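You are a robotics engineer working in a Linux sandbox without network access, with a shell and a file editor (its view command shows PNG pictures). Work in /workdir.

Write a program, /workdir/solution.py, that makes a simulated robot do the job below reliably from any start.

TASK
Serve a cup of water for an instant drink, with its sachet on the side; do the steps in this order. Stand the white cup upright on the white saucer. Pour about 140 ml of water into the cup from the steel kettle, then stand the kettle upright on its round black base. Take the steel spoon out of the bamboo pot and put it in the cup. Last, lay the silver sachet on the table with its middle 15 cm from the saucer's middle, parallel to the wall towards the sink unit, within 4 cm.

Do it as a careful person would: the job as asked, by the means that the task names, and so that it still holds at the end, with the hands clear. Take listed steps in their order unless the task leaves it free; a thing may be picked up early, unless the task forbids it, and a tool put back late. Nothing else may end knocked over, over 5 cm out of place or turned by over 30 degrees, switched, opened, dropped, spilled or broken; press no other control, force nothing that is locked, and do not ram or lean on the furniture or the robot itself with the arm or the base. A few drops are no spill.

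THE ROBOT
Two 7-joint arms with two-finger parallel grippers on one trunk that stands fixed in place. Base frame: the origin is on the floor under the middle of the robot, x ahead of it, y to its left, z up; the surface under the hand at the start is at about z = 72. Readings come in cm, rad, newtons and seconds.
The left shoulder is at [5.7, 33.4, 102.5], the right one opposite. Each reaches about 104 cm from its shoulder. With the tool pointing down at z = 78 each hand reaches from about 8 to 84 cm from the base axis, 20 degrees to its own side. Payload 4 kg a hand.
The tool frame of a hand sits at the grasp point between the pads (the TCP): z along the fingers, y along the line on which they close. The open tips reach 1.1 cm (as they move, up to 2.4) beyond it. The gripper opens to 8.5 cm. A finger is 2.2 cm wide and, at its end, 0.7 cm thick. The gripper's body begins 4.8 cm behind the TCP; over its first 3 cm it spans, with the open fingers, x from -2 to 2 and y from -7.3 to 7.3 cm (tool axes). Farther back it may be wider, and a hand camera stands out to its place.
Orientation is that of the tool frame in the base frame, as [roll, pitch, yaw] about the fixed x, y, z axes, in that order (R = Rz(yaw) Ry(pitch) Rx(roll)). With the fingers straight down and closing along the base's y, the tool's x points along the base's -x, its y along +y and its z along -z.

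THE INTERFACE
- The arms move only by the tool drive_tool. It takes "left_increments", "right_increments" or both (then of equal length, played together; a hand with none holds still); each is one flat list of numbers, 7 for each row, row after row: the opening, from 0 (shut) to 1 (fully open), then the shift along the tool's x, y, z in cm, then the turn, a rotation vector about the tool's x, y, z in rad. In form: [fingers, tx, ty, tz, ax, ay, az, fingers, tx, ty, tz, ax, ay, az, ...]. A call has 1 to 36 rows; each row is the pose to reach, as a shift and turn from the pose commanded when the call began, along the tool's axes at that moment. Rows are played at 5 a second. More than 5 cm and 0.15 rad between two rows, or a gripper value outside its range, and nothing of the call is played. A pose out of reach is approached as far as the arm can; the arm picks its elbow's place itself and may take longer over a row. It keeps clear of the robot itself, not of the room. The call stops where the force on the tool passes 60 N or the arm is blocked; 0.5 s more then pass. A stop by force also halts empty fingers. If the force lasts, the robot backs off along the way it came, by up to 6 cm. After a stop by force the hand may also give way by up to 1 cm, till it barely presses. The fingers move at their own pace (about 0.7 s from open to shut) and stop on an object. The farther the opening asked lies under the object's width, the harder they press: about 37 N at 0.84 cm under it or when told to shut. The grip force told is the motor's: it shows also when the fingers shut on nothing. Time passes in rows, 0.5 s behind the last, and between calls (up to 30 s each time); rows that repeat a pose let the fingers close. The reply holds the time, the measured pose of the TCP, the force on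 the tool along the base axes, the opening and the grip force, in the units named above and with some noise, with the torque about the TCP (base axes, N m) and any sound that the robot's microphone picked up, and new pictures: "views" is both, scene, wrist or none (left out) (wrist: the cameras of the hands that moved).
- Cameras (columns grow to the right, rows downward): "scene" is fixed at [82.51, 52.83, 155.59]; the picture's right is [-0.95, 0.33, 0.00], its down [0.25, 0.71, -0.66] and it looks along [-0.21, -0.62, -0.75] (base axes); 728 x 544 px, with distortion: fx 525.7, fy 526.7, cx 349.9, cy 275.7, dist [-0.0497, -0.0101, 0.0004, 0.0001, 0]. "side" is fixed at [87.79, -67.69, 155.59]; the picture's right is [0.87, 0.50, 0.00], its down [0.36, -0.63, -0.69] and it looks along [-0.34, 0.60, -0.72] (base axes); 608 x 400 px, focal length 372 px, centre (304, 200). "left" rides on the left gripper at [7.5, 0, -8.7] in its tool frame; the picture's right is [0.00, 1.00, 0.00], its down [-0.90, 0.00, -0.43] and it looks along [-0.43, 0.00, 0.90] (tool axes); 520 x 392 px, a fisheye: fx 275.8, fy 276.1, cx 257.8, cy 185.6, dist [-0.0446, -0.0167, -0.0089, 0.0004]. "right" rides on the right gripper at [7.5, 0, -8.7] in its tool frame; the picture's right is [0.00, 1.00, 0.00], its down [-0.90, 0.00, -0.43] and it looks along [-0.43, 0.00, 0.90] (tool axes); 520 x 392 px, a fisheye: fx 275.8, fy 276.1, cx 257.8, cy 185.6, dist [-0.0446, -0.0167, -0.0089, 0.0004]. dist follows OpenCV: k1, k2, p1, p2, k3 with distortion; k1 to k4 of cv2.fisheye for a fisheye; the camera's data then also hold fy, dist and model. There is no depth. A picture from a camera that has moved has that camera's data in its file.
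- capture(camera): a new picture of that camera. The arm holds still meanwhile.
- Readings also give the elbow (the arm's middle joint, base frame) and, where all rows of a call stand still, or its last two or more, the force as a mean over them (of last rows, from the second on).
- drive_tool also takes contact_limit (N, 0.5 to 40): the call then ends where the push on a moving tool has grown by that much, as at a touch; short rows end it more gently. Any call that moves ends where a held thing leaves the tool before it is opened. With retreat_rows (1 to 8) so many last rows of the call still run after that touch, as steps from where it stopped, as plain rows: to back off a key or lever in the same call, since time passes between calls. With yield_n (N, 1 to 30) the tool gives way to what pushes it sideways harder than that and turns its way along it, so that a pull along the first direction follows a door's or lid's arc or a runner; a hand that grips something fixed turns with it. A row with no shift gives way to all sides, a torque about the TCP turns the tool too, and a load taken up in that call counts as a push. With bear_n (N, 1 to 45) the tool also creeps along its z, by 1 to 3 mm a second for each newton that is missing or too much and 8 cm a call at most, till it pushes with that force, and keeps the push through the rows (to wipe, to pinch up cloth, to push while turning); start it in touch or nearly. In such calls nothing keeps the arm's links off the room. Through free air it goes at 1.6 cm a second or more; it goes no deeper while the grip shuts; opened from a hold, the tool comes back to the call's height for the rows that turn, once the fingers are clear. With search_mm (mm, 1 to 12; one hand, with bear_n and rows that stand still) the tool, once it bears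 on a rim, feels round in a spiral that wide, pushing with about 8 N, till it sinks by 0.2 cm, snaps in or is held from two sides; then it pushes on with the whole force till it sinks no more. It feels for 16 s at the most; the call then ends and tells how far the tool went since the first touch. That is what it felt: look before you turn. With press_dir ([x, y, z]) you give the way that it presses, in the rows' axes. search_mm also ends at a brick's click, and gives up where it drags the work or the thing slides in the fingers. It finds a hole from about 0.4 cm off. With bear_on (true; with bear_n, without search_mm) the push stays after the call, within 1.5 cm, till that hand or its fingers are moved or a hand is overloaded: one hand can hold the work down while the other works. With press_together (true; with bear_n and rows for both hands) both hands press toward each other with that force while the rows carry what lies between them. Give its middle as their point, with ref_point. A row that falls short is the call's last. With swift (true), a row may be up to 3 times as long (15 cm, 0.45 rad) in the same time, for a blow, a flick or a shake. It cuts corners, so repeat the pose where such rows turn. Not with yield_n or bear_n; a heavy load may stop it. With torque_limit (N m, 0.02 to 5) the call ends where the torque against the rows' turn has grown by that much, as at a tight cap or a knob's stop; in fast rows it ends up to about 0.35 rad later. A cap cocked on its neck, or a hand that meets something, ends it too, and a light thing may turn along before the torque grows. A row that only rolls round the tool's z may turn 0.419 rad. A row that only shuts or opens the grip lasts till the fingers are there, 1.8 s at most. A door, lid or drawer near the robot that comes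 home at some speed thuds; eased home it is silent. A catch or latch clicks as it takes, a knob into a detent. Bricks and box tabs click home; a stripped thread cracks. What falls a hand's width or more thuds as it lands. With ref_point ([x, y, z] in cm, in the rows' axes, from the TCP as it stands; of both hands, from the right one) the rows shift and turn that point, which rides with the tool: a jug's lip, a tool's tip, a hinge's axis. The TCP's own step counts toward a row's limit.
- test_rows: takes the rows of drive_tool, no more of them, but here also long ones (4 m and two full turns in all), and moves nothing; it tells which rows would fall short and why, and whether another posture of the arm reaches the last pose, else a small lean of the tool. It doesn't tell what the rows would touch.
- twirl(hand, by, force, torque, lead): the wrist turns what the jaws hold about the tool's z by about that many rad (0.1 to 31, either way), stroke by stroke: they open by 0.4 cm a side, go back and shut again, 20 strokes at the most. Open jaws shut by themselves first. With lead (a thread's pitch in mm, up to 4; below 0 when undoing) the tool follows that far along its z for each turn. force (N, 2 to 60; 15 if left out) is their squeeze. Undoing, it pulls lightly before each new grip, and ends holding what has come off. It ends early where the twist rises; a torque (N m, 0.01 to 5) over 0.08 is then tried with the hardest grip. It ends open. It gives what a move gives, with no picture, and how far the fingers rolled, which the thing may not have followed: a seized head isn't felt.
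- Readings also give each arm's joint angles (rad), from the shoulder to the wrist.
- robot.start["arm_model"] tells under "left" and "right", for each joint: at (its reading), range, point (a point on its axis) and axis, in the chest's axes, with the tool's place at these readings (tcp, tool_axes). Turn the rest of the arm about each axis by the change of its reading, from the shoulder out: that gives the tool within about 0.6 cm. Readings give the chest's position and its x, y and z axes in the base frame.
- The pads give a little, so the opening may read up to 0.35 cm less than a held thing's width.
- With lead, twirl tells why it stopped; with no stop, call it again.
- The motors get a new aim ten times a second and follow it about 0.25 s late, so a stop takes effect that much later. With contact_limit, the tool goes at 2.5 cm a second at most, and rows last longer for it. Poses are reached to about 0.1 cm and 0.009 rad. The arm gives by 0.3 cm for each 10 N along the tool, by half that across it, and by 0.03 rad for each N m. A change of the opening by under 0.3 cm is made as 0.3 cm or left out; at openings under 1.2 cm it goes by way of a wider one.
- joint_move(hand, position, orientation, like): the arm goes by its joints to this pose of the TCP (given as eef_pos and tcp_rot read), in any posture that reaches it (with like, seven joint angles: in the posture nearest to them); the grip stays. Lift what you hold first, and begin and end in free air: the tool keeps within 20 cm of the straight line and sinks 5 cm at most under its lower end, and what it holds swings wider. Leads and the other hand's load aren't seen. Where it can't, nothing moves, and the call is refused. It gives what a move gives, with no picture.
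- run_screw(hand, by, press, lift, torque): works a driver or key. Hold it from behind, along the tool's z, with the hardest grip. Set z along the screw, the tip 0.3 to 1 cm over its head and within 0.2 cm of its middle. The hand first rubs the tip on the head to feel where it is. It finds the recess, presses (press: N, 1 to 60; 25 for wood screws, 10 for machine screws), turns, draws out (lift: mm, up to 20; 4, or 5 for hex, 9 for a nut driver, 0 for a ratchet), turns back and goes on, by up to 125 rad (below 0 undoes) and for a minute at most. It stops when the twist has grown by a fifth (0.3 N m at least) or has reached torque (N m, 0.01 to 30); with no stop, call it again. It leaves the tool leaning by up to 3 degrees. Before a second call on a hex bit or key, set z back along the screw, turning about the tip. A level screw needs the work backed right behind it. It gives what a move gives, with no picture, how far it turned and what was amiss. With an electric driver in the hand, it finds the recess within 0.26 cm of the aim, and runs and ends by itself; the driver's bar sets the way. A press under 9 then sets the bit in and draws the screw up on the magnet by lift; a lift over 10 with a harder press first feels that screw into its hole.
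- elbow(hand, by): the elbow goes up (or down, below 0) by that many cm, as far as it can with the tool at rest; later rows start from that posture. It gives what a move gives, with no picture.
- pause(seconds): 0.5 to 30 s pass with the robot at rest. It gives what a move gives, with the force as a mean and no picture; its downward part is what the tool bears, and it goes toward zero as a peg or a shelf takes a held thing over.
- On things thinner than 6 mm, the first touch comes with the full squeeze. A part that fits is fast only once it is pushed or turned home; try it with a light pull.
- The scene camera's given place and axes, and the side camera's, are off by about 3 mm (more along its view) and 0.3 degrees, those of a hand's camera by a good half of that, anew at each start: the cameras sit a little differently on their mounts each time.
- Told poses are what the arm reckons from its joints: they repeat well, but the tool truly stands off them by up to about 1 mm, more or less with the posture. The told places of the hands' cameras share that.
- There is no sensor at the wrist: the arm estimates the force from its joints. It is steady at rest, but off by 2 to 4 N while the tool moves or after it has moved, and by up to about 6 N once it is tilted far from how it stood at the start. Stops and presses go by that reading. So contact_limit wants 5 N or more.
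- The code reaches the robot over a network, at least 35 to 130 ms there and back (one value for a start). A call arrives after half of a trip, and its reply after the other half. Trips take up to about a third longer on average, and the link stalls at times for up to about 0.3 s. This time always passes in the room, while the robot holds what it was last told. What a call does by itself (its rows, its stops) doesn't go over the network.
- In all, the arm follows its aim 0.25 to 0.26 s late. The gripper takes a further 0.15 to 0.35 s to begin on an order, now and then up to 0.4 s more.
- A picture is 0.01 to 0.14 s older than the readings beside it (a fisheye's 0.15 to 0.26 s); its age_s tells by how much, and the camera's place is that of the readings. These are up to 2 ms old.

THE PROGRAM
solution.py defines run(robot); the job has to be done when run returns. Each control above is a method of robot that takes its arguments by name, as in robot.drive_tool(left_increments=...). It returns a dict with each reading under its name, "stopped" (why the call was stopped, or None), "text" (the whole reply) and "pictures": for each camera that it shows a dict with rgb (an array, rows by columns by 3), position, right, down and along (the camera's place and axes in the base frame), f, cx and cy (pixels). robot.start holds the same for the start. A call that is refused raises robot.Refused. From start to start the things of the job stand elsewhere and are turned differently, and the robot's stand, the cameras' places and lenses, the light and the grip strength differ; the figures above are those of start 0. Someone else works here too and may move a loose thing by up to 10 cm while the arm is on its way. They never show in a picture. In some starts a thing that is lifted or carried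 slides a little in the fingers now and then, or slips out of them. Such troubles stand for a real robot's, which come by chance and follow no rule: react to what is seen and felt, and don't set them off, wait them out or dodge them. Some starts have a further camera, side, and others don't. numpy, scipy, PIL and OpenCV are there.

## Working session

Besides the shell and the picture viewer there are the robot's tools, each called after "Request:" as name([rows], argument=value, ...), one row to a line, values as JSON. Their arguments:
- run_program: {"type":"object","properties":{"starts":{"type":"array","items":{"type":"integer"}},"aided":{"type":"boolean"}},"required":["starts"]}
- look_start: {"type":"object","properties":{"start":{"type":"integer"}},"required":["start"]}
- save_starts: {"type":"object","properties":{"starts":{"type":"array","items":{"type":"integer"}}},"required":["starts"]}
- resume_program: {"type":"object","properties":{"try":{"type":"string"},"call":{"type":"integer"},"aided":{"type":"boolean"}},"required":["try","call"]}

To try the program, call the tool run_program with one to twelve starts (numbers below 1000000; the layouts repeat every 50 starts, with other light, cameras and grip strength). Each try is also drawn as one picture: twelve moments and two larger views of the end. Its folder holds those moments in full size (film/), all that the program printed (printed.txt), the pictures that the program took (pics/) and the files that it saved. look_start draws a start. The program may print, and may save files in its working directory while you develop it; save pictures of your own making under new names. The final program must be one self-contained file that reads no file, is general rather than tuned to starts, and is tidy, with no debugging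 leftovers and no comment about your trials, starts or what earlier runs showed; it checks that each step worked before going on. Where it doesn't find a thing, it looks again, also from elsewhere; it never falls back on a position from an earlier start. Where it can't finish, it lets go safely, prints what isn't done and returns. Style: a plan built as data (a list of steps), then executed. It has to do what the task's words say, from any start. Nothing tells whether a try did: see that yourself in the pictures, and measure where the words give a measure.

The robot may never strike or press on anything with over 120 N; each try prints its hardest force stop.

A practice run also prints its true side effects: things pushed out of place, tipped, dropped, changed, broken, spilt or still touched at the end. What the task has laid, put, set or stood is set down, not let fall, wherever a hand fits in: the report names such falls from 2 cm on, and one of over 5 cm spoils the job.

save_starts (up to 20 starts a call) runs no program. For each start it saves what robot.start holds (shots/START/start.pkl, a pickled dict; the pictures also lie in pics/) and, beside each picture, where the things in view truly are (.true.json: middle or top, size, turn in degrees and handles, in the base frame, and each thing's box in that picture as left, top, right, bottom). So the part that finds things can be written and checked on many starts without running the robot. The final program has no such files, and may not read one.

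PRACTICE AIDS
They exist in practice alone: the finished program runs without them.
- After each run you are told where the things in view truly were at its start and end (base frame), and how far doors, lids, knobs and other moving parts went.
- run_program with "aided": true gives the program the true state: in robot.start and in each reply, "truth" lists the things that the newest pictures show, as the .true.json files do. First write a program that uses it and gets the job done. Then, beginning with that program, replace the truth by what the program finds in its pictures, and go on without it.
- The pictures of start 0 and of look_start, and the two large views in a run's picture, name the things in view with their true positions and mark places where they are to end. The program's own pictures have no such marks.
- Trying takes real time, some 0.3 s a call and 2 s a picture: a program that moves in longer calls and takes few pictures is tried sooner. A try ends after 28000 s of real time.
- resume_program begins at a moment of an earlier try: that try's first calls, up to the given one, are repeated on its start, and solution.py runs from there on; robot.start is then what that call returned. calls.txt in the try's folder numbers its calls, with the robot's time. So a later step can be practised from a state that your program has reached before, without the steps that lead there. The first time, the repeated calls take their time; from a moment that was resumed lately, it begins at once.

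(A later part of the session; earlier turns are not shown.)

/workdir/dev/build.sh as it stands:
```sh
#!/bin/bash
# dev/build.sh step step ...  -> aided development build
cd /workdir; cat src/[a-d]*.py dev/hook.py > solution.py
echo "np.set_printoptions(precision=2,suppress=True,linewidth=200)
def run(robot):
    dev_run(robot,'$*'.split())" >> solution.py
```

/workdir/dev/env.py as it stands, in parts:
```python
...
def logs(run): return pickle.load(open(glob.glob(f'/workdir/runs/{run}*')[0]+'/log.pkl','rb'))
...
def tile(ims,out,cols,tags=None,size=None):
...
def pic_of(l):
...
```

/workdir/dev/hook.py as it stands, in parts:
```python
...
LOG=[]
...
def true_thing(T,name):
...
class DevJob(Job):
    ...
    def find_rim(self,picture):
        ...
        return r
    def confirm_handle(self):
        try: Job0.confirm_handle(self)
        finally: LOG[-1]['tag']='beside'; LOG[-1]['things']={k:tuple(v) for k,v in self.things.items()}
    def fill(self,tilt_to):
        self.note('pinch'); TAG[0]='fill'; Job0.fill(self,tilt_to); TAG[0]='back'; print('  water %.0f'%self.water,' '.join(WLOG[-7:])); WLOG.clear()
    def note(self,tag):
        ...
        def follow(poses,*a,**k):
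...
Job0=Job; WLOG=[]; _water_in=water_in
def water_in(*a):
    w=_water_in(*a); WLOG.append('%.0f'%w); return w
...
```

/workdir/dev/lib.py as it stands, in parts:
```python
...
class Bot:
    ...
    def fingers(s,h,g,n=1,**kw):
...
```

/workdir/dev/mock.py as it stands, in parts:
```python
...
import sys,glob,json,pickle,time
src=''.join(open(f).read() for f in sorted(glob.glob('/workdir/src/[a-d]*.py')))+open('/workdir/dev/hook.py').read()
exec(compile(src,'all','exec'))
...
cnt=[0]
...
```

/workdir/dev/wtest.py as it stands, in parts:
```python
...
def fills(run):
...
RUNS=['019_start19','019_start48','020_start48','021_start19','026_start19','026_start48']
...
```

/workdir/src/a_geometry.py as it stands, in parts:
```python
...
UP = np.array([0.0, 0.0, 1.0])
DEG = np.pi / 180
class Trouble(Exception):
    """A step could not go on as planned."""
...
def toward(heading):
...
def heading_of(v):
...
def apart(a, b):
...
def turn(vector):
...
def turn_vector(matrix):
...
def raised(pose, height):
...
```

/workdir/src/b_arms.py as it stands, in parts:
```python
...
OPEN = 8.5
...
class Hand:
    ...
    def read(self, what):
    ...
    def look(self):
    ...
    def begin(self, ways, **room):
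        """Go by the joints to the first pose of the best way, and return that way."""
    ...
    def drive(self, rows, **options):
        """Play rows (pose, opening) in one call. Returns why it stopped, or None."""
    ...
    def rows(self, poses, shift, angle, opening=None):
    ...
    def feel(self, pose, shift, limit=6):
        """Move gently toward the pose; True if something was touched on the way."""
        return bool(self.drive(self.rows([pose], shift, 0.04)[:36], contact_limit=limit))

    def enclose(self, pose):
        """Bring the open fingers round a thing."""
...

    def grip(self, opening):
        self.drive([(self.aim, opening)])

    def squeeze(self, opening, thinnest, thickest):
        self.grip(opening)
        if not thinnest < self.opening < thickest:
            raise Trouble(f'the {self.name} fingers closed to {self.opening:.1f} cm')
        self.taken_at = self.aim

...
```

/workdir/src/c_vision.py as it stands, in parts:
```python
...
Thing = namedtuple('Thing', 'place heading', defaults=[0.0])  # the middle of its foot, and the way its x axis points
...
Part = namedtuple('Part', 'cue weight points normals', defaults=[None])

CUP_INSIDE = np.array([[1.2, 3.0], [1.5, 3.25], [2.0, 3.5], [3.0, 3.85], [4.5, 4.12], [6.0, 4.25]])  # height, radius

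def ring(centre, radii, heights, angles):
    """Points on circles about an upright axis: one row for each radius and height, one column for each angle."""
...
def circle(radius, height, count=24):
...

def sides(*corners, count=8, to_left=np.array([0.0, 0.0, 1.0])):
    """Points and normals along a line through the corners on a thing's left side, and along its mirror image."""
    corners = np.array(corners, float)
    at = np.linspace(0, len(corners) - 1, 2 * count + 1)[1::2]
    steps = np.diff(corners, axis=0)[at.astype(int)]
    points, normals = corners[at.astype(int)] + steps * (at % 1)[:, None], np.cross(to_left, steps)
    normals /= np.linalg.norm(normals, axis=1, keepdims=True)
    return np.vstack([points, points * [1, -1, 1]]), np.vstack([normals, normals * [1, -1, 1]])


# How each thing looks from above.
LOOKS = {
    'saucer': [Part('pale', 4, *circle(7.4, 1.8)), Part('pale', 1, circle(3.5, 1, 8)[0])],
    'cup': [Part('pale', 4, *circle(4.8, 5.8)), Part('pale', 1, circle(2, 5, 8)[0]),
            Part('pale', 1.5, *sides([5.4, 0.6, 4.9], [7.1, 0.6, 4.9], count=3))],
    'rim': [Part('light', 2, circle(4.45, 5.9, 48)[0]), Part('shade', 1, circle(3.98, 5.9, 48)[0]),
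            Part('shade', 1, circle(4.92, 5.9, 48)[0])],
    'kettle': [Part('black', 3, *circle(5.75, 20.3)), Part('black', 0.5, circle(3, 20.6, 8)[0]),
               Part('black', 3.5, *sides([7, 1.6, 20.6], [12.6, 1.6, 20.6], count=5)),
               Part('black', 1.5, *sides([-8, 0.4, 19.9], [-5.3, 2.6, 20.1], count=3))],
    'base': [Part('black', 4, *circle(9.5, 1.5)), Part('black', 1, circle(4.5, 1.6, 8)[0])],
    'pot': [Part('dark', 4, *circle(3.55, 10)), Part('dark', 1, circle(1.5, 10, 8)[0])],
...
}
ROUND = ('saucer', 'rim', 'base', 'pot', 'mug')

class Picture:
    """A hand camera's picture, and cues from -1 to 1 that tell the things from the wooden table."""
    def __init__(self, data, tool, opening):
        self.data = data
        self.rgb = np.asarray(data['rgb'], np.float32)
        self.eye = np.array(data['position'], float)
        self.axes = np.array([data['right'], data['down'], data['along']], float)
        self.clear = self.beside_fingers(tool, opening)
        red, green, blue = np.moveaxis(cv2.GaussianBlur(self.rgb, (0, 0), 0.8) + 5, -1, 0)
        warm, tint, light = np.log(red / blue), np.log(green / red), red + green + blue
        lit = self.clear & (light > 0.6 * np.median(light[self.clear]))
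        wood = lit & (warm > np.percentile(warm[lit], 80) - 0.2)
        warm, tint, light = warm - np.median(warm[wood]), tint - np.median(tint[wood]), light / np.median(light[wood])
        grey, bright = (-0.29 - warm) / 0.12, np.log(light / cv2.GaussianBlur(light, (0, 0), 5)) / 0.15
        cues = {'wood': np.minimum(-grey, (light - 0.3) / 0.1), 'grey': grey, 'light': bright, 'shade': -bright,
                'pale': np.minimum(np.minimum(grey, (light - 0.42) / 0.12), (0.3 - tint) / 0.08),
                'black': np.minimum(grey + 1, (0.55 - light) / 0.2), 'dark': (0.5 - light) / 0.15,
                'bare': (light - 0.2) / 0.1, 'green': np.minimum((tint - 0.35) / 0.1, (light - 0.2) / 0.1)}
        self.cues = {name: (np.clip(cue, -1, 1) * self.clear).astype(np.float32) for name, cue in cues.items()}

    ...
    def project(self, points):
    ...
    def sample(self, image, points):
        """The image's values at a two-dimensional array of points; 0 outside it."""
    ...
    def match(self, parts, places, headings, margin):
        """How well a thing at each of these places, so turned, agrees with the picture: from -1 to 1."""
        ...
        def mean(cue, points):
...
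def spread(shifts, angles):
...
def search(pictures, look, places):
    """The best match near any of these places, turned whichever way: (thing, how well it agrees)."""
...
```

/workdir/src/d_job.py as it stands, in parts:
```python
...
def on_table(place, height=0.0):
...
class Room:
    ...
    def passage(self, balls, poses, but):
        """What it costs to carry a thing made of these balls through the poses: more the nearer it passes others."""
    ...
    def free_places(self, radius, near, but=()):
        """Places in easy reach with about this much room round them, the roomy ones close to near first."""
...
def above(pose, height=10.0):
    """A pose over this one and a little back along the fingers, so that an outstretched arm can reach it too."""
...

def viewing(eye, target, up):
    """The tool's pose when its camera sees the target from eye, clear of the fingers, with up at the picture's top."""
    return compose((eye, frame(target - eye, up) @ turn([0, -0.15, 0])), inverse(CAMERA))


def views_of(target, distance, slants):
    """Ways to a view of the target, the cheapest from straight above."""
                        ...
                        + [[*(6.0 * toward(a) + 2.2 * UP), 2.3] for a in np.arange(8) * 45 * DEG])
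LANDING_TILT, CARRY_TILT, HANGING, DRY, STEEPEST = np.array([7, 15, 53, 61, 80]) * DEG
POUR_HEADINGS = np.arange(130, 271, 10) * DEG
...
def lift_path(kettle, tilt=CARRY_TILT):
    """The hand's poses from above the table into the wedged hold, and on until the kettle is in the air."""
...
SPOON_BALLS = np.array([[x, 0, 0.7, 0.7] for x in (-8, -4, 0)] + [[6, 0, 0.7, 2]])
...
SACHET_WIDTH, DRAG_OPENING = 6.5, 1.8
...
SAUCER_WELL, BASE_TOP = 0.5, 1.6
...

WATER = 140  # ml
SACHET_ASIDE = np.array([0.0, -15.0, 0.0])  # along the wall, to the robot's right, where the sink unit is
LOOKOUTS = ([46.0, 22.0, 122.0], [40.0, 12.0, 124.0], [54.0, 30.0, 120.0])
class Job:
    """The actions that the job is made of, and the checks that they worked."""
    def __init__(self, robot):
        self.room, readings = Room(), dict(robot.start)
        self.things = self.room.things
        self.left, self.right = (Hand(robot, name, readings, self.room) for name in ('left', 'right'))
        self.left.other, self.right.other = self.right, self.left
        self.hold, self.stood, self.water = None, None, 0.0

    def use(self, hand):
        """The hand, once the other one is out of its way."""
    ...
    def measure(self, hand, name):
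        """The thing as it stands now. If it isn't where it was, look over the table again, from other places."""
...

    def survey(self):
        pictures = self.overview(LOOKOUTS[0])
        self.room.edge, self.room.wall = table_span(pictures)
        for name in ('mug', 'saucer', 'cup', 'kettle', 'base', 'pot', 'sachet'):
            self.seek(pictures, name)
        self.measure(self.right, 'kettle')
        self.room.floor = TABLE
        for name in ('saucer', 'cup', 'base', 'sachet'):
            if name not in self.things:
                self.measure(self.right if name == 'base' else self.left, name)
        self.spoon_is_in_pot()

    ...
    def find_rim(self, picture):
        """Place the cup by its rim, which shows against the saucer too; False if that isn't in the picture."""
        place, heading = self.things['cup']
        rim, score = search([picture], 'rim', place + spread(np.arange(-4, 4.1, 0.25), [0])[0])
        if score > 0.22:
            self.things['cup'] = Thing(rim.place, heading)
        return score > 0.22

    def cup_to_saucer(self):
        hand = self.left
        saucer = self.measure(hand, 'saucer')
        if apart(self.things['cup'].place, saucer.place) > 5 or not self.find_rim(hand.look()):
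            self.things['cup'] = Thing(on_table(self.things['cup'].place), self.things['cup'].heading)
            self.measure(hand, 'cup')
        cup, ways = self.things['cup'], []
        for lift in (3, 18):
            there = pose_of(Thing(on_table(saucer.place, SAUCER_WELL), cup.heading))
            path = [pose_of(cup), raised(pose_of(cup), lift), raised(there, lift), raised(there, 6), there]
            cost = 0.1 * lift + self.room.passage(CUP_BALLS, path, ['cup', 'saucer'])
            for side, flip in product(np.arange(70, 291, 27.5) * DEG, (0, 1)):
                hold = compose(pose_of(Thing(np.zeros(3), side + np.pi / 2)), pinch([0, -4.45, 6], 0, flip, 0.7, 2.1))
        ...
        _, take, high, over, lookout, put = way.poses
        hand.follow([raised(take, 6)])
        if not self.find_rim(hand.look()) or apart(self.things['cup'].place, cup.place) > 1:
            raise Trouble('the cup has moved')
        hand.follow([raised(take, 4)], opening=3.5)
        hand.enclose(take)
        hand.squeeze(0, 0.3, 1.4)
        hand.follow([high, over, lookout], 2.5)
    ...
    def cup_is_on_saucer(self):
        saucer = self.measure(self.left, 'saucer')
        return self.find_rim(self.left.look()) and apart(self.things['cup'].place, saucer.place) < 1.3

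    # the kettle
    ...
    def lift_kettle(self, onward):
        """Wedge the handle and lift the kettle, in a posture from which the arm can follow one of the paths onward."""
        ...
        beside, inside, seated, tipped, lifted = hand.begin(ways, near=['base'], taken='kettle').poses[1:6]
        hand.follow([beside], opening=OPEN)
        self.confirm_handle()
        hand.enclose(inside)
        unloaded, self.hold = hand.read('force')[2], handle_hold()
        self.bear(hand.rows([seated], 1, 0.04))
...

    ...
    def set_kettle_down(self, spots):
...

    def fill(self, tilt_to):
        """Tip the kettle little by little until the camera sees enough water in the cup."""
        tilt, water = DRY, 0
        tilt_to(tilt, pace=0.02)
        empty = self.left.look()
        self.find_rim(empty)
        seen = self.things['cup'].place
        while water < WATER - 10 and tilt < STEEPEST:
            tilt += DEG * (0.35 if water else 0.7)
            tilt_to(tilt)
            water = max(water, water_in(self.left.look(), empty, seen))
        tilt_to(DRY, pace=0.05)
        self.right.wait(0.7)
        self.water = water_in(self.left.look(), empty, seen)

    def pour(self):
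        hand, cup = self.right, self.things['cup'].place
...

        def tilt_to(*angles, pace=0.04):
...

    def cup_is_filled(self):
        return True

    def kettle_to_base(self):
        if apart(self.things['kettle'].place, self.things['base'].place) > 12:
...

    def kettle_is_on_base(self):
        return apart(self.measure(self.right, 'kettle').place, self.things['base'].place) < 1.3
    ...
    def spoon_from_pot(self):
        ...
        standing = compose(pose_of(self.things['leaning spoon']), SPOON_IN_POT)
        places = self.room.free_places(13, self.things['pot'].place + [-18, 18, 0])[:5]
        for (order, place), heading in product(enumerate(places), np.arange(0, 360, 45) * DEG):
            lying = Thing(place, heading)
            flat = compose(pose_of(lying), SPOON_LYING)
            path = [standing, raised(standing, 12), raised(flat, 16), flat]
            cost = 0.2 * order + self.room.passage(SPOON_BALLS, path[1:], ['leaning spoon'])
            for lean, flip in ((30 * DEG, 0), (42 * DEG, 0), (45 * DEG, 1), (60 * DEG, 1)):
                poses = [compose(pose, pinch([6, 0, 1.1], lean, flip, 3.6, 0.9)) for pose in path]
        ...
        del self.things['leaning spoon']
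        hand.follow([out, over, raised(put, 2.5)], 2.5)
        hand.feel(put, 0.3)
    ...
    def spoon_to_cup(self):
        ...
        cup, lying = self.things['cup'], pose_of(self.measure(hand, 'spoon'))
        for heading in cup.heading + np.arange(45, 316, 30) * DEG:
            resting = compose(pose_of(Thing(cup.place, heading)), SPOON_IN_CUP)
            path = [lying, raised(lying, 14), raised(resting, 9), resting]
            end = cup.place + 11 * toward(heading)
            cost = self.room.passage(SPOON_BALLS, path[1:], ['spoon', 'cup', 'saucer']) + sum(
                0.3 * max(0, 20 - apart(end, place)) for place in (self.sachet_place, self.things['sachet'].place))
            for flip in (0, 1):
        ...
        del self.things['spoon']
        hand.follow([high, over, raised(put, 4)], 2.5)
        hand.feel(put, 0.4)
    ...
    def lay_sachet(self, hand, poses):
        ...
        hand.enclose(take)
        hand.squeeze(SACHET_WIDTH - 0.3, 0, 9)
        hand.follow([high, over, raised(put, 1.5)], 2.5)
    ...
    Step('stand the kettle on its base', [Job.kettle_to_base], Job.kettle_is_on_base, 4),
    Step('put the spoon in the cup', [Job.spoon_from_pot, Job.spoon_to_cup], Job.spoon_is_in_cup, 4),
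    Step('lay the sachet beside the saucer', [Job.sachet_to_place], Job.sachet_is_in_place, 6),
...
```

```bash
cd /workdir && export OMP_NUM_THREADS=1 && cat > /tmp/r2.py <<'EOF'
exec(open('/workdir/dev/env.py').read())
ims=[]
for run,k in (('027_start0',1),('026_start19',2),('027_start48',0)):
    L=logs(run); R=[i for i,l in enumerate(L) if l['tag']=='rim']; print(run,R,[ (l['tag']) for l in L[R[0]-2:R[0]+6]])
    i=R[k]
    for l in (L[i],L[i+1]):
        p=pic_of(l); ims+=[l['pic']['rgb']*1.3,(p.cues['light']+1)*127]
tile(ims,'/tmp/v.png',4,size=(390,294))
EOF
python3 /tmp/r2.py
```

```text
027_start0 [9, 12, 17] ['saucer', 'cup', 'rim', 'saucer', 'saucer', 'rim', 'pot', 'leaning spoon']
026_start19 [12, 14, 18, 21, 26, 66] ['saucer', 'cup', 'rim', 'saucer', 'rim', 'saucer', 'cup', 'cup']
027_start48 [9, 12, 25, 38] ['saucer', 'cup', 'rim', 'saucer', 'saucer', 'rim', 'pot', 'leaning spoon']
```

View /tmp/v.png

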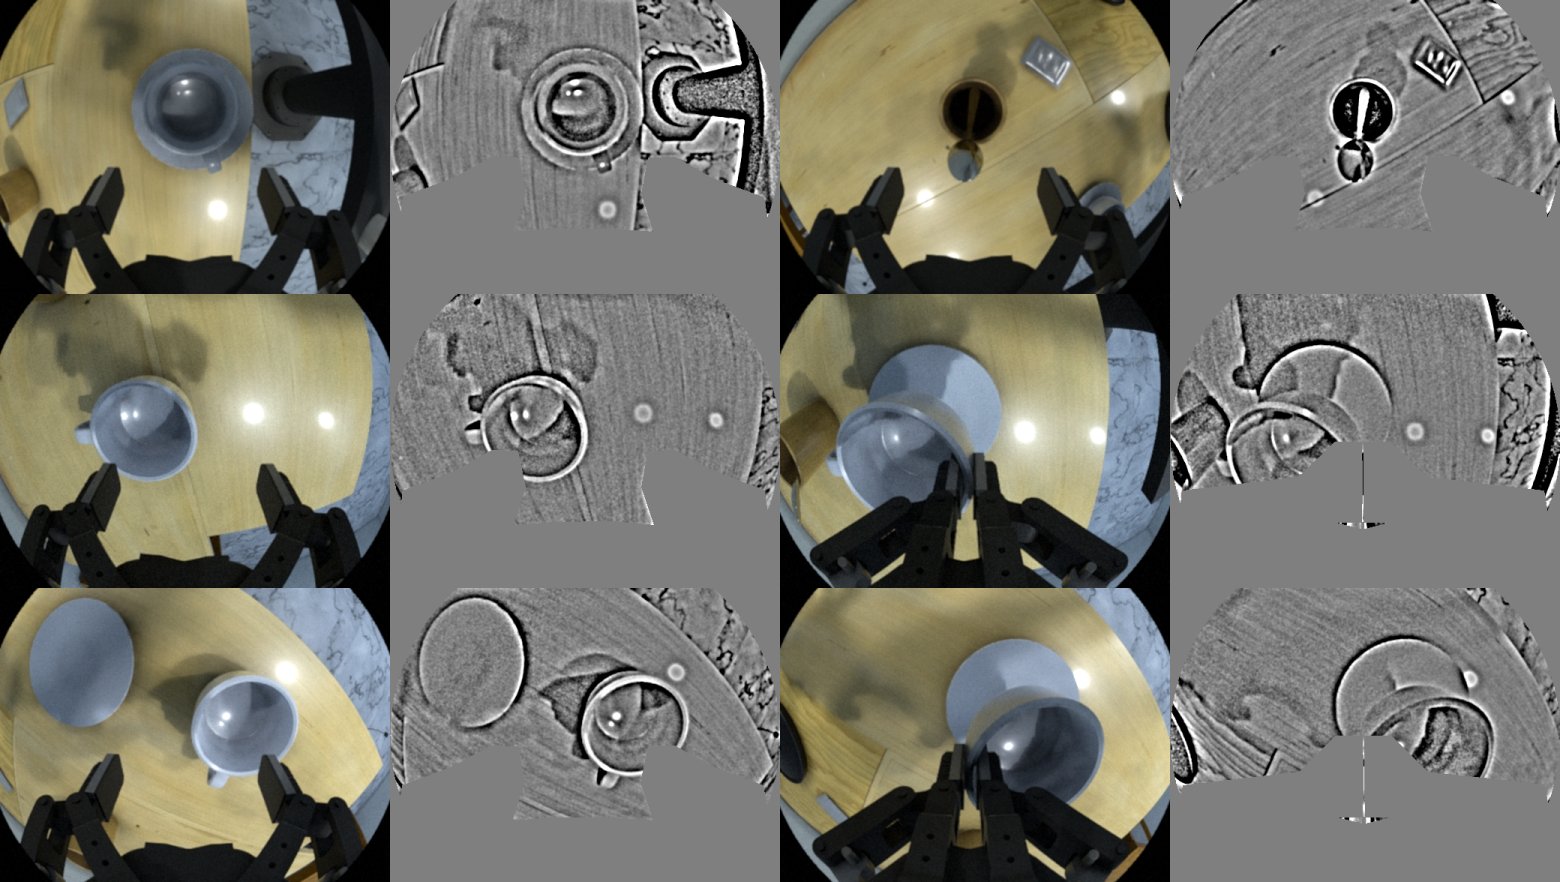

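```bash
cd /workdir && export OMP_NUM_THREADS=1 && cat > /tmp/r3.py <<'EOF'
exec(open('/workdir/dev/wtest.py').read().split("if __name__")[0])
def rim(t,rr=(4.45,3.98,4.92),w=(2,1,1)):
    return [Part(c,k,circle(r,0,48)[0]@turn([0,t*DEG,0]).T+5.9*UP) for c,k,r in zip(('light','shade','shade'),w,rr)]
LOOKS['a']=rim(2.5); LOOKS['b']=rim(2.5,(4.42,3.95,4.95),(2,1.5,0.7))
P=[]
for run in RUNS:
    F=fills(run); P+=[(run,F[0])]
for d in sorted(glob.glob('/workdir/runs/02[3-7]*')):
    run=d.split('/')[-1]
    P+=[(run+' top',l) for l in logs(run) if l['tag']=='rim' and l['state']['right_opening']>4 and 'cup' in l['truth']]
P+=[(d[-12:]+' null',l) for d in sorted(glob.glob('/workdir/runs/022*')) for l in logs(d.split('/')[-1]) if l['tag']=='saucer']
R={}
for run,l in P:
    p=pic_of(l); L=cv2.GaussianBlur(p.rgb,(0,0),0.8).sum(2)+15
    null='null' in run; t=true_thing(l['truth'],'saucer' if null else 'cup')
    for gain,sig in ((0.15,5),(0.07,5),(0.04,5),(0.04,3.5)):
        b=np.log(L/cv2.GaussianBlur(L,(0,0),sig))/gain; p.cues['light']=(np.clip(b,-1,1)*p.clear).astype(np.float32); p.cues['shade']=-p.cues['light']
        for k in 'ab':
            r,s=search([p],k,t.place+spread(np.arange(-4,4.1,0.25),[0])[0]); e=apart(r.place,t.place)
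            R.setdefault((gain,sig,k),[]).append((null or e>1.5 and e<4,s,e))
for k,v in R.items():
    v=np.array(v,float); T=v[v[:,0]==0]; N=v[v[:,0]==1]
    print(k,'true',np.sort(T[:,1])[:5],'med %.2f'%np.median(T[:,1]),'err %.2f'%np.median(T[:,2]),'null',np.sort(N[:,1])[-4:],len(T),len(N))
EOF
python3 /tmp/r3.py
```

```text
Traceback (most recent call last):
  File "/tmp/r3.py", line 10, in <module>
    P+=[(run+' top',l) for l in logs(run) if l['tag']=='rim' and l['state']['right_opening']>4 and 'cup' in l['truth']]
                                ~~~~^^^^^
  File "<string>", line 5, in logs
EOFError: Ran out of input
```

```bash
cd /workdir && export OMP_NUM_THREADS=1 && ls -la runs/02[3-7]*/log.pkl | awk '{print $5,$9}' && sed -i "s#for d in sorted(glob.glob('/workdir/runs/02\[3-7\]\*')):#for d in sorted(glob.glob('/workdir/runs/02[67]*')):#" /tmp/r3.py && python3 /tmp/r3.py
```

```text
3069616 runs/023_start4/log.pkl
3069616 runs/023_start41/log.pkl
17823481 runs/024_start1/log.pkl
17822775 runs/024_start4/log.pkl
11063512 runs/025_start1/log.pkl
19055087 runs/025_start4/log.pkl
47318704 runs/026_start19/log.pkl
46096854 runs/026_start48/log.pkl
14751943 runs/027_start0/log.pkl
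23355119 runs/027_start19/log.pkl
30116411 runs/027_start48/log.pkl
(0.15, 5, 'a') true [0.23 0.29 0.33 0.34 0.34] med 0.52 err 0.30 null [0.16 0.16 0.17 0.17] 24 13
(0.15, 5, 'b') true [0.03 0.2  0.31 0.32 0.34] med 0.47 err 0.26 null [0.14 0.14 0.14 0.15] 25 12
(0.07, 5, 'a') true [0.3  0.43 0.44 0.46 0.48] med 0.65 err 0.31 null [0.18 0.19 0.19 0.19] 24 13
(0.07, 5, 'b') true [0.27 0.38 0.46 0.46 0.5 ] med 0.63 err 0.26 null [0.16 0.16 0.17 0.17] 24 13
(0.04, 5, 'a') true [0.33 0.48 0.48 0.5  0.53] med 0.68 err 0.32 null [0.2  0.2  0.2  0.21] 24 13
(0.04, 5, 'b') true [0.33 0.43 0.47 0.53 0.54] med 0.65 err 0.30 null [0.18 0.18 0.18 0.19] 24 13
(0.04, 3.5, 'a') true [0.34 0.46 0.46 0.48 0.5 ] med 0.69 err 0.35 null [0.2  0.2  0.21 0.21] 24 13
(0.04, 3.5, 'b') true [0.1  0.29 0.4  0.48 0.49] med 0.66 err 0.32 null [0.18 0.18 0.19 0.19] 25 12
```

```bash
cd /workdir && export OMP_NUM_THREADS=1 && cat > /tmp/r4.py <<'EOF'
exec(open('/workdir/dev/env.py').read())
ims=[]
for run,i in (('027_start0',12),('027_start0',17),('026_start19',21),('027_start48',12)):
    l=logs(run)[i]; p=pic_of(l); t=true_thing(l['truth'],'cup'); r,s=search([p],'rim',t.place+spread(np.arange(-4,4.1,0.25),[0])[0])
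    u,v=p.project(r.place+6*UP).astype(int); R=80
    ims.append(cv2.resize(l['pic']['rgb'][v-R:v+R,u-R:u+R]*2.,(390,390),interpolation=cv2.INTER_CUBIC))
    rr=np.arange(3,6.2,0.05); W=p.sample(p.rgb,ring(r.place,rr,[5.9],np.arange(120)*3*DEG))
    W=np.log(W.sum(2)+15); W=W-W.mean(0); ims.append(cv2.resize(127+W*500,(390,390),interpolation=cv2.INTER_NEAREST))
    print(run,s,(W.mean(1)[10:50:2]))
tile(ims,'/tmp/v.png',4)
EOF
python3 /tmp/r4.py
```

```text
027_start0 0.22186865471303466 [-0.15 -0.1  -0.07 -0.05 -0.04 -0.01  0.03  0.05  0.08  0.12  0.14  0.13  0.09  0.07  0.07  0.08  0.09  0.1   0.11  0.12]
027_start0 0.42088260874152184 [-0.1  -0.07 -0.04 -0.03 -0.01  0.03  0.11  0.17  0.21  0.24  0.23  0.16  0.06  0.02  0.01  0.02  0.03  0.03  0.04  0.06]
026_start19 0.38083023577928543 [-0.12 -0.08 -0.06 -0.02  0.    0.02  0.07  0.17  0.21  0.21  0.23  0.24  0.19  0.11  0.03 -0.    0.01  0.02  0.02  0.03]
027_start48 0.534751083701849 [-0.17 -0.11 -0.08 -0.06 -0.04 -0.02  0.02  0.08  0.14  0.22  0.26  0.2   0.11  0.05  0.03  0.04  0.06  0.07  0.09  0.11]
```

View /tmp/v.png

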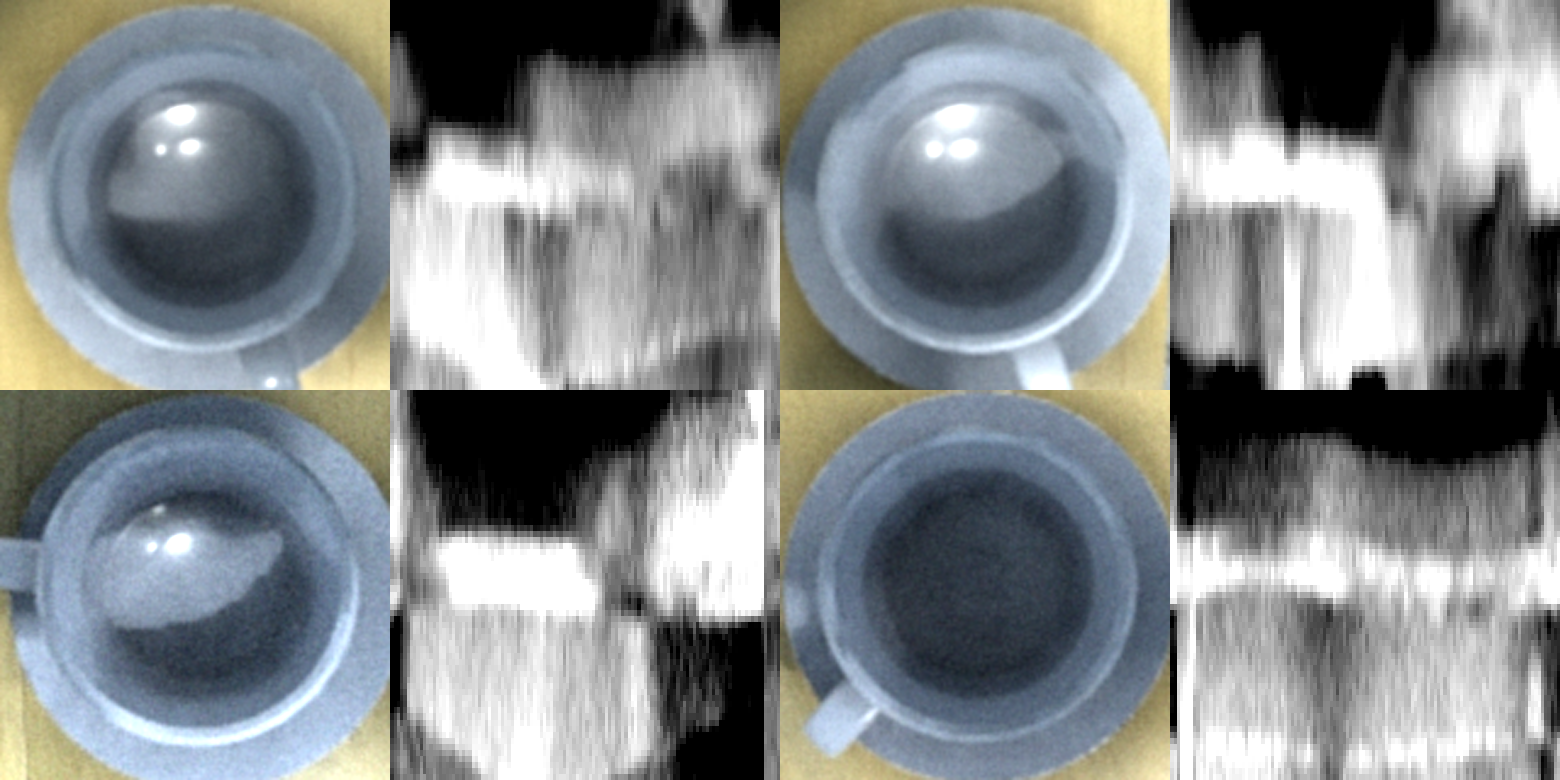

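```bash
cd /workdir && export OMP_NUM_THREADS=1 && cp -r src /tmp/src_027 && cat > /tmp/edit1.py <<'EOF'
import re
def sub(path, pairs):
    s=open(path).read()
    for a,b in pairs:
        assert s.count(a)==1,(path,s.count(a),a)
        s=s.replace(a,b)
    open(path,'w').write(s)
def cut(path,a,b,new):
    s=open(path).read(); i=s.index(a); j=s.index(b,i) if b else len(s); open(path,'w').write(s[:i]+new+s[j:])
EOF
cp /tmp/edit1.py dev/ed.py && cat > /tmp/e.py <<'EOF'
exec(open('/workdir/dev/ed.py').read())
B,C,D='src/b_arms.py','src/c_vision.py','src/d_job.py'
sub(B,[("""    def grip(self, opening):
        self.drive([(self.aim, opening)])
""","""    def grip(self, opening):
        \"\"\"Move the fingers alone. A stop halts them, so the order is then given once more.\"\"\"
        if self.drive([(self.aim, opening)]):
            self.drive([(self.aim, opening)])
"""),
("if not thinnest < self.opening < thickest:","if not thinnest < self.opening < thickest or self.read('gripper_force') < 2:"),
("self.drive(self.rows([pose], shift, 0.04)[:36], contact_limit=limit)","self.drive(self.rows([pose], shift, 0.04)[:36], contact_limit=limit)"),
])
sub(C,[("CUP_INSIDE = np.array([[1.2, 3.0], [1.5, 3.25], [2.0, 3.5], [3.0, 3.85], [4.5, 4.12], [6.0, 4.25]])  # height, radius",
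"# Heights over the cup's foot, and its inner radius there.\nCUP_INSIDE = np.array([[0.5, 2.7], [1.2, 3.0], [1.5, 3.25], [2.0, 3.5], [3.0, 3.85], [4.5, 4.12], [6.0, 4.25]])"),
("""    'rim': [Part('light', 2, circle(4.45, 5.9, 48)[0]), Part('shade', 1, circle(3.98, 5.9, 48)[0]),
            Part('shade', 1, circle(4.92, 5.9, 48)[0])],
""","""    'inside of the cup': [Part('grey', 1, circle(2.5, 5.8, 16)[0])],
    'rim': [Part(cue, weight, circle(radius, 0, 48)[0] @ turn([0, 2.5 * DEG, 0]) + 5.9 * UP)  # it may lean a little
            for cue, weight, radius in (('light', 2, 4.45), ('shade', 1, 3.98), ('shade', 1, 4.92))],
"""),
("""    'base': [Part('black', 4,""","""    'handle': [Part('dark', 1, *profile([13.5, 6], [14.8, 9.6], [15.1, 13], [14.4, 17.8], [12.6, 20.8], count=8)),
               Part('dark', 2, *profile([8.6, 9], [7.6, 16], [8, 18.1], [10.5, 18.1], [12.2, 16], [12.7, 13],
                                        [12.5, 10], [11.2, 6.5], count=14))],
    'base': [Part('black', 4,"""),
("ROUND = ('saucer', 'rim', 'base', 'pot', 'mug')","ROUND = ('saucer', 'base', 'pot', 'mug')"),
("(0, 0), 5)) / 0.15","(0, 0), 5)) / 0.05"),
("# How each thing looks from above.","# How each thing looks from above, and the kettle's handle from the side."),
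])
cut(C,"def sides(","# How each thing",'''def outline(corners, count, axis):
    """Points along a line through the corners, and its normals: they point to its left as seen from the axis."""
    at = np.linspace(0, len(corners) - 1, 2 * count + 1)[1::2]
    steps = np.diff(corners, axis=0)[at.astype(int)]
    normals = np.cross(axis, steps)
    return corners[at.astype(int)] + steps * (at % 1)[:, None], normals / np.linalg.norm(normals, axis=1, keepdims=True)


def sides(*corners, count=8):
    """The outline through these corners on a thing's left side, and its mirror image."""
    return [np.vstack([half, half * [1, -1, 1]]) for half in outline(np.array(corners, float), count, UP)]


def profile(*corners, count):
    """The outline through these corners (x, z) in a thing's upright middle plane."""
    return outline(np.insert(np.array(corners, float), 1, 0, 1), count, [0, 1, 0])


''')
cut(C,"def water_in(",None,'''def water_in(picture, cup):
    """The millilitres in the cup, from the line round its far wall below which the wall looks less red."""
    heights = np.arange(CUP_INSIDE[0, 0], 5.75, 0.05)
    radii = np.interp(heights, *CUP_INSIDE.T)
    wall = ring(cup, radii, heights, heading_of(cup - picture.eye) + np.linspace(-1.1, 1.1, 60))
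    redness = np.log(picture.sample(picture.rgb, wall) + 5) @ [1.05, -0.5, -0.5]
    rise = cv2.filter2D(redness.reshape(len(heights), -1, 5).mean(2), -1, np.r_[[-1] * 6, 0, [1] * 6][:, None] / 6)
    score = np.clip(rise, -0.02, 0.08).mean(1) * (heights > 1.4) * (heights < 5.4)
    line = int(np.argmax(score))
    return float(np.sum(np.pi * radii[:line + 1] ** 2) * 0.05) if score[line] > 0.021 else 0.0


''')
sub(D,[("LANDING_TILT, CARRY_TILT, HANGING, DRY, STEEPEST = np.array([7, 15, 53, 61, 80]) * DEG","LANDING_TILT, CARRY_TILT, HANGING, STEEPEST = np.array([7, 15, 53, 80]) * DEG"),
("self.hold, self.stood, self.water = None, None, 0.0","""self.hold = None  # the right hand's pose in the kettle's frame, while it bears the kettle
        self.stood = self.beside_base = None  # where the kettle was last lifted, and where it last stood on the table"""),
("""    def survey(self):""","""    def confirm_held(self, hand, name, look):
        \"\"\"A look at the part of the thing that should now be between the fingers.\"\"\"
        place, heading = self.things[name]
        if hand.look().match(LOOKS[look], place[None], np.array([heading]), 0.7)[0] < HELD_LEAST:
            raise Trouble(f'the {name} has moved')

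    def survey(self):"""),
("WATER = 140  # ml","WATER = 140  # ml\nHELD_LEAST = -2"),
("""        if score > 0.22:
            self.things['cup'] = Thing(rim.place, heading)
        return score > 0.22
""","""        if score < 0.27:
            return False
        self.things['cup'] = Thing(rim.place, heading)
        return True

    def looks_into_cup(self):
        \"\"\"Pictures that show the cup's rim, from one slant after the other.\"\"\"
        for slant in (0.72, 0.5, 0.85):
            self.use(self.left).asked = OPEN
            self.left.begin(views_of(self.things['cup'].place + 4 * UP, 24, [slant]))
            picture = self.left.look()
            if self.find_rim(picture):
                yield picture

    def cup_is_at_saucer(self):
        \"\"\"Look at the saucer, and at the cup if that was put there.\"\"\"
        saucer = self.measure(self.left, 'saucer')
        return (apart(self.things['cup'].place, saucer.place) < 5
                and (self.find_rim(self.left.look()) or any(self.looks_into_cup())))
"""),
("""        saucer = self.measure(hand, 'saucer')
        if apart(self.things['cup'].place, saucer.place) > 5 or not self.find_rim(hand.look()):
""","""        if not self.cup_is_at_saucer():
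"""),
("cup, ways = self.things['cup'], []","cup, saucer, ways = self.things['cup'], self.things['saucer'], []"),
("""        hand.follow([raised(take, 6)])
        if not self.find_rim(hand.look()) or apart(self.things['cup'].place, cup.place) > 1:
            raise Trouble('the cup has moved')
        hand.follow([raised(take, 4)], opening=3.5)
        hand.enclose(take)
""","""        hand.follow([raised(take, 4)], 2, opening=3.5)
        hand.enclose(take)
        self.confirm_held(hand, 'cup', 'inside of the cup')
"""),
("""        saucer = self.measure(self.left, 'saucer')
        return self.find_rim(self.left.look()) and apart(self.things['cup'].place, saucer.place) < 1.3
""","""        return self.cup_is_at_saucer() and apart(self.things['cup'].place, self.things['saucer'].place) < 1.3
"""),
("""        hand.follow([beside], opening=OPEN)
        self.confirm_handle()
        hand.enclose(inside)
""","""        hand.enclose(beside)
        hand.enclose(inside)
        self.confirm_held(hand, 'kettle', 'handle')
"""),
("""    def confirm_handle(self):
        self.right.look()

""",""),
("""    def cup_is_filled(self):
        return True
""","""    def cup_is_filled(self):
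        return any(water_in(picture, self.things['cup'].place) > WATER - 25 for picture in self.looks_into_cup())
"""),
("hand.squeeze(SACHET_WIDTH - 0.3, 0, 9)","hand.squeeze(SACHET_WIDTH - 0.8, 5, 7.5)"),
("Job.spoon_is_in_cup, 4)","Job.spoon_is_in_cup, 6)"),
("""        places = self.room.free_places(13, self.things['pot'].place + [-18, 18, 0])[:5]
        for (order, place), heading in product(enumerate(places), np.arange(0, 360, 45) * DEG):
""","""        drawn = standing[0] + 11.5 * UP + 2.5 * toward(self.things['leaning spoon'].heading), standing[1]
        places = self.room.free_places(13, self.things['pot'].place + [-14, 18, 0])[:4]
        for (order, place), heading, lift in product(enumerate(places), np.arange(0, 360, 45) * DEG, (8, 16)):
"""),
("""            path = [standing, raised(standing, 12), raised(flat, 16), flat]
            cost = 0.2 * order + self.room.passage(SPOON_BALLS, path[1:], ['leaning spoon'])
""","""            path = [standing, drawn, raised(flat, lift), flat]
            cost = 0.2 * order + effort(path) + self.room.passage(SPOON_BALLS, path[1:], ['leaning spoon'])
"""),
("hand.follow([out, over, raised(put, 2.5)], 2.5)","hand.follow([out], 2.5)\n        hand.follow([over, raised(put, 2.5)], 3.5, 0.14)"),
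("""        for heading in cup.heading + np.arange(45, 316, 30) * DEG:
""","""        for heading, lift in product(cup.heading + np.arange(45, 316, 30) * DEG, (7, 15)):
"""),
("raised(lying, 14)","raised(lying, lift)"),
("""            cost = self.room.passage(SPOON_BALLS, path[1:], ['spoon', 'cup', 'saucer']) + sum(
""","""            cost = effort(path) + self.room.passage(SPOON_BALLS, path[1:3], ['spoon']) + sum(
"""),
("hand.follow([high, over, raised(put, 4)], 2.5)","hand.follow([high, over, raised(put, 4)], 3.5, 0.14)"),
("""def viewing(""","""def effort(path):
    \"\"\"What it costs to carry a thing through these poses: a short, low way with little turning is best.\"\"\"
    return sum(0.04 * np.linalg.norm(b[0] - a[0]) + 0.7 * np.linalg.norm(turn_vector(a[1].T @ b[1]))
               for a, b in zip(path, path[1:]))


def viewing("""),
])
cut(D,"    def fill(self","    def pour(self",'''    def fill(self, tilt_to):
        """Tip the kettle little by little until the camera sees enough water in the cup."""
        aimed_at, picture = self.things['cup'].place, self.left.look()
        if not self.find_rim(picture) or apart(self.things['cup'].place, aimed_at) > 1.5:
            raise Trouble('the cup is not under the spout')
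        cup = self.things['cup'].place
        tilt, water = HANGING, water_in(picture, cup)
        while water < WATER - 10 and tilt < STEEPEST:
            tilt += DEG * (0.35 if water else 0.8)
            tilt_to(tilt)
            water = max(water, water_in(self.left.look(), cup))

''')
cut(D,"    def kettle_to_base(self","    def kettle_is_on_base",'''    def move_kettle(self, spots):
        self.lift_kettle([lift_path(spot, LANDING_TILT)[::-1] for spot in spots[::2]])
        self.set_kettle_down(spots)

    def kettle_to_base(self):
        if apart(self.things['kettle'].place, self.things['base'].place) < 12:  # it sits askew, and hides the base
            self.move_kettle([self.beside_base])
        self.beside_base = self.things['kettle']
        base = on_table(self.measure(self.right, 'base').place, BASE_TOP)
        self.move_kettle([Thing(base, heading) for heading in np.arange(90, 231, 10) * DEG])

''')
H='dev/hook.py'
cut(H,"    def confirm_handle","    def fill",'''    def confirm_held(self,hand,name,look):
        m=Picture.match; got=[]
        def spy(*a): got.append(m(*a)); return got[-1]
        Picture.match=spy
        try: Job0.confirm_held(self,hand,name,look)
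        finally:
            Picture.match=m; LOG[-1]['tag']='held '+name; LOG[-1]['things']={k:tuple(v) for k,v in self.things.items()}; t=true_thing(LOG[-1]['truth'],name)
            print('  held#%d %s %.2f err %.1f'%(len(LOG)-1,name,got[0][0],apart(t.place,self.things[name].place) if t else -1))
    def cup_is_filled(self):
        r=Job0.cup_is_filled(self); print('  filled',r,WLOG); WLOG.clear(); return r
    def kettle_is_on_base(self):
        r=Job0.kettle_is_on_base(self); print('  on base %.2f'%apart(self.things['kettle'].place,self.things['base'].place)); return r
''')
sub(H,[("print('  water %.0f'%self.water,' '.join(WLOG[-7:]))","print('  water from %.1f deg:'%(53+0.8*WLOG.count('0')),' '.join(w for w in WLOG if w!='0'))")])
EOF
python3 /tmp/e.py; cat dev/mock.py
```

```text
"""kinematic offline test: python3 dev/mock.py 'range(50)' step step ..."""
import sys,glob,json,pickle,time
src=''.join(open(f).read() for f in sorted(glob.glob('/workdir/src/[a-d]*.py')))+open('/workdir/dev/hook.py').read()
exec(compile(src,'all','exec'))
np.set_printoptions(precision=2,suppress=True,linewidth=200)
class Mock:
    class Refused(Exception): pass
    def __init__(s,i):
        s.start=pickle.load(open(f'/workdir/shots/{i}/start.pkl','rb')); T={}
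        for f in glob.glob(f'/workdir/shots/{i}/pics/*.true.json'):
            for t in json.load(open(f))['things']: T[t['name']]=t
        s.start['truth']=list(T.values()); s.t=0; s.ch={}; s.q={}; s.cmd={}; s.g={}; s.jm=0
        for h in ('left','right'):
            c=s.ch[h]=Chain(s.start,h); c.low,c.high=np.array(s.start['arm_model'][h]['range']).T; s.q[h]=np.array(s.start[h+'_joint angles']); s.cmd[h]=s.fk(h); s.g[h]=8.5
    def fk(s,h): return tuple(a[0] for a in s.ch[h].forward(s.q[h][None])[:2])
    def rep(s):
        r={'stopped':None,'clock':s.t}
        for h in ('left','right'):
            p,R=s.fk(h); r.update({h+'_force':[0,0,-20.0*(p[2]>92)],h+'_gripper_force':0,h+'_eef_pos':p,h+'_tcp_rot':Rotation.from_matrix(R).as_euler('xyz'),h+'_joint angles':s.q[h],h+'_opening':s.g[h]})
        return r
    def drive_tool(s,**kw):
        for h in ('left','right'):
            if h+'_increments' in kw:
                rows=np.reshape(kw[h+'_increments'],(-1,7)); assert len(rows)<=36; last=s.cmd[h]
                for r in rows:
                    pose=compose(s.cmd[h],(r[1:4],turn(r[4:]))); assert steps_between(last,pose,5,0.15)==1; last=pose
                    s.q[h]=s.ch[h].approach(s.q[h][None],*pose,4)[0][0]; s.g[h]=max(0.7,r[0]*8.5)
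                s.cmd[h]=last; s.t+=0.5+0.2*len(rows)
        return s.rep()
    def joint_move(s,hand,position,orientation,like):
        d=0.7+np.abs(s.q[hand]-like).max()/0.35; s.t+=d; s.jm+=d; s.q[hand]=np.array(like); s.cmd[hand]=s.fk(hand); return s.rep()
    def pause(s,seconds): s.t+=seconds; return s.rep()
Hand.look=lambda s:None
Hand.squeeze=lambda s,o,*a:s.grip(o)
class MockJob(DevJob):
    def survey(self):
        T=truth(self.left.robot.start); t=T['pale worktable top']; t=np.array(t.get('top',t.get('centre')))
        self.overview([46.0,22.0,122.0])
        for n in ('cup','saucer','kettle','base','sachet','leaning spoon'): self.things[n]=true_sight(T,n)
        self.things['pot']=Thing(t+[2.3,29,0]); self.things['mug']=Thing(t+[15.3,-38,0]); self.things['leaning spoon']=Thing(t+[2.3,29,0],142*DEG)
        self.room.wall=t[0]+36.75; self.room.edge=t[0]-36.75
        self.measure(self.right,'kettle'); self.room.floor=TABLE; self.measure(self.left,'pot')
    def sight(self,p,name,*a,**k):
        if name=='leaning spoon': self.things[name]=Thing(self.things['pot'].place,142*DEG); return np.inf if 'spoon' in self.things else 0
        return 0
    def confirm_handle(self): pass
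    def fill(self,t): t(DRY); t(72*DEG); t(DRY); self.water=140
    def skip(self):
        t=self.things; t['cup']=Thing(on_table(t['saucer'].place,SAUCER_WELL),t['cup'].heading); t['kettle']=Thing(on_table(t['base'].place,BASE_TOP),170*DEG)
    def drag_sachet(self,h,p): print('drag'+h.name[0],end=' '); Job.drag_sachet(self,h,p)
    def lay_sachet(self,h,p): print('lay'+h.name[0]+'%.0f'%(np.arccos(min(1,-p[1][1][2,2]))/DEG),end=' '); Job.lay_sachet(self,h,p)
    def move_sachet(self,places):
        try: Job.move_sachet(self,places)
        except Trouble:
            t=self.things['sachet']; print(t.place.round(),round(t.heading/DEG),np.round(places[0]))
            for w,r in ((self.ways_to_lay(t,places),dict(taken='sachet')),(self.ways_to_drag(t,places[0]),dict(taken='sachet',opening=2.5))):
                for h in (self.right,self.left): diag(self.use(h),w,**r)
            raise
    def find_rim(self,p): return True
cnt=[0]
def water_in(*a):
    cnt[0]+=1; return max(0,(cnt[0]-12)*4)+0.0 if cnt[0]<17 else 140
DevJob.verbose=False
_b,_c=Hand.begin,Hand.choose
def lab(w):
    if isinstance(w.label,float): print('%.0f'%(w.label/DEG),end=' ')
    return w
def diag(s,ways,**room):
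    n=len(ways); ways=[w for w in ways if np.isfinite(w.cost)]; print('  DIAG',s.name,'ways',n,'finite',len(ways),end=' ')
    if not ways: return
    print('ranked',len(s.rank(ways,**room)),end=' ')
    c=s.clearance; s.clearance=lambda q,**k:np.full(len(q),5.0); r=s.rank(ways,**room); s.clearance=c
    print('reachable',len(r),end=' ')
    best=None
    if 0:
        for k in range(len(ways[0].poses)):
            s.clearance=lambda q,**k:np.full(len(q),5.0); print(len(s.rank([Way(0,[w.poses[k],w.poses[k]]) for w in ways],**room)),ways[0].poses[k][0].round(),end=' '); s.clearance=c
    for _,w,q in r[:60]:
        g=[]; q=q[None]
        for a,b in zip(w.poses[:1]+w.poses,w.poses):
            m=9
            for p in between(a,b,4): q=s.chain.approach(q,*p,5)[0]; m=min(m,c(q,**room)[0])
            g.append(m)
        if best is None or min(g)>min(best): best=g
    print(np.array(best))
def _begin(s,ways,**k):
    try: return lab(_b(s,ways,**k))
    except Trouble: diag(s,ways,**k); raise
Hand.begin=_begin; Hand.choose=lambda s,*a,**k:lab(_c(s,*a,**k))
if __name__=='__main__':
    bad=[]
    for i in eval(sys.argv[1]):
        cnt[0]=0; m=Mock(i); t=time.time(); print(i,end=': ')
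        job,ok=dev_run(m,sys.argv[2:],MockJob); print('sim %.0f (jm %.0f) cpu %.0f'%(m.t,m.jm,time.time()-t),'kettle %.0f'%(job.things['kettle'].heading/DEG) if 'kettle' in job.things else '',flush=True)
        if not ok: bad.append(i)
    print('bad',bad)
```

```bash
cd /workdir && export OMP_NUM_THREADS=1 && cat > /tmp/e.py <<'EOF'
exec(open('/workdir/dev/ed.py').read())
M='dev/mock.py'
sub(M,[("    def confirm_handle(self): pass\n","    def confirm_held(self,*a): pass\n    def cup_is_filled(self): return Job.cup_is_filled(self)\n    def kettle_is_on_base(self): return Job.kettle_is_on_base(self)\n"),
("t(DRY); t(72*DEG); t(DRY); self.water=140","t(72*DEG)"),
("    cnt[0]+=1; return max(0,(cnt[0]-12)*4)+0.0 if cnt[0]<17 else 140","    return 140")])
EOF
python3 /tmp/e.py; cat dev/steps; time python3 dev/mock.py '[0,7,40]' $(cat dev/steps)
cat > /tmp/w3.py <<'EOF'
exec(open('/workdir/dev/wtest.py').read().split("if __name__")[0])
for run in RUNS:
    F=fills(run); t=true_thing(F[0]['truth'],'cup'); p=pic_of(F[0]); r,s=search([p],'rim',t.place+spread(np.arange(-2,2.1,0.25),[0])[0])
    print(run,'%.2f'%s,[round(_water_in(pic_of(l),r.place)) for l in F])
EOF
python3 /tmp/w3.py
```

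```text
0 1 2 3 4 5 6 withdraw
0: -76 210 369 layr22 sim 332 (jm 60) cpu 9 kettle 150
7: layl50 156 240 385 layr0 sim 365 (jm 50) cpu 13 kettle 160
40: dragr layr22 -111 210 421 layr11 sim 407 (jm 63) cpu 18 kettle 120
bad []
019_start19 0.73 [0, 0, 0, 0, 0, 0, 0, 0, 0, 0, 0, 0, 48, 67, 99, 146, 170]
019_start48 0.51 [0, 0, 0, 0, 0, 0, 0, 0, 0, 0, 0, 0, 63, 94, 128, 141, 151]
020_start48 0.46 [0, 0, 0, 0, 0, 0, 0, 0, 0, 0, 0, 0, 0, 0, 0, 52, 63, 71, 82, 96, 113, 120, 125, 128, 136, 138]
021_start19 0.66 [0, 0, 0, 0, 0, 0, 0, 0, 0, 0, 0, 0, 0, 0, 0, 28, 43, 56, 71, 89, 99, 118, 133, 146]
026_start19 0.78 [0, 0, 0, 0, 0, 0, 0, 0, 0, 0, 0, 0, 0, 0, 0, 39, 45, 52, 67, 73, 87, 106, 118, 130, 143, 154, 170, 175]
026_start48 0.72 [0, 0, 0, 0, 0, 0, 0, 0, 0, 0, 0, 0, 0, 0, 41, 52, 58, 65, 76, 89, 96, 103, 118, 130, 143, 154, 167]
real	0m39.922s
user	0m38.269s
sys	0m1.632s
```

```bash
cd /workdir && sed -i 's/\[\[0.5, 2.7\], \[1.2, 3.0\]/[[0.7, 2.8], [1.2, 3.0]/' src/c_vision.py && dev/build.sh 0 1 2 3 4 5 6 withdraw dump && python3 -c "compile(open('solution.py').read(),'s','exec')"
```

```text
(no output)
```

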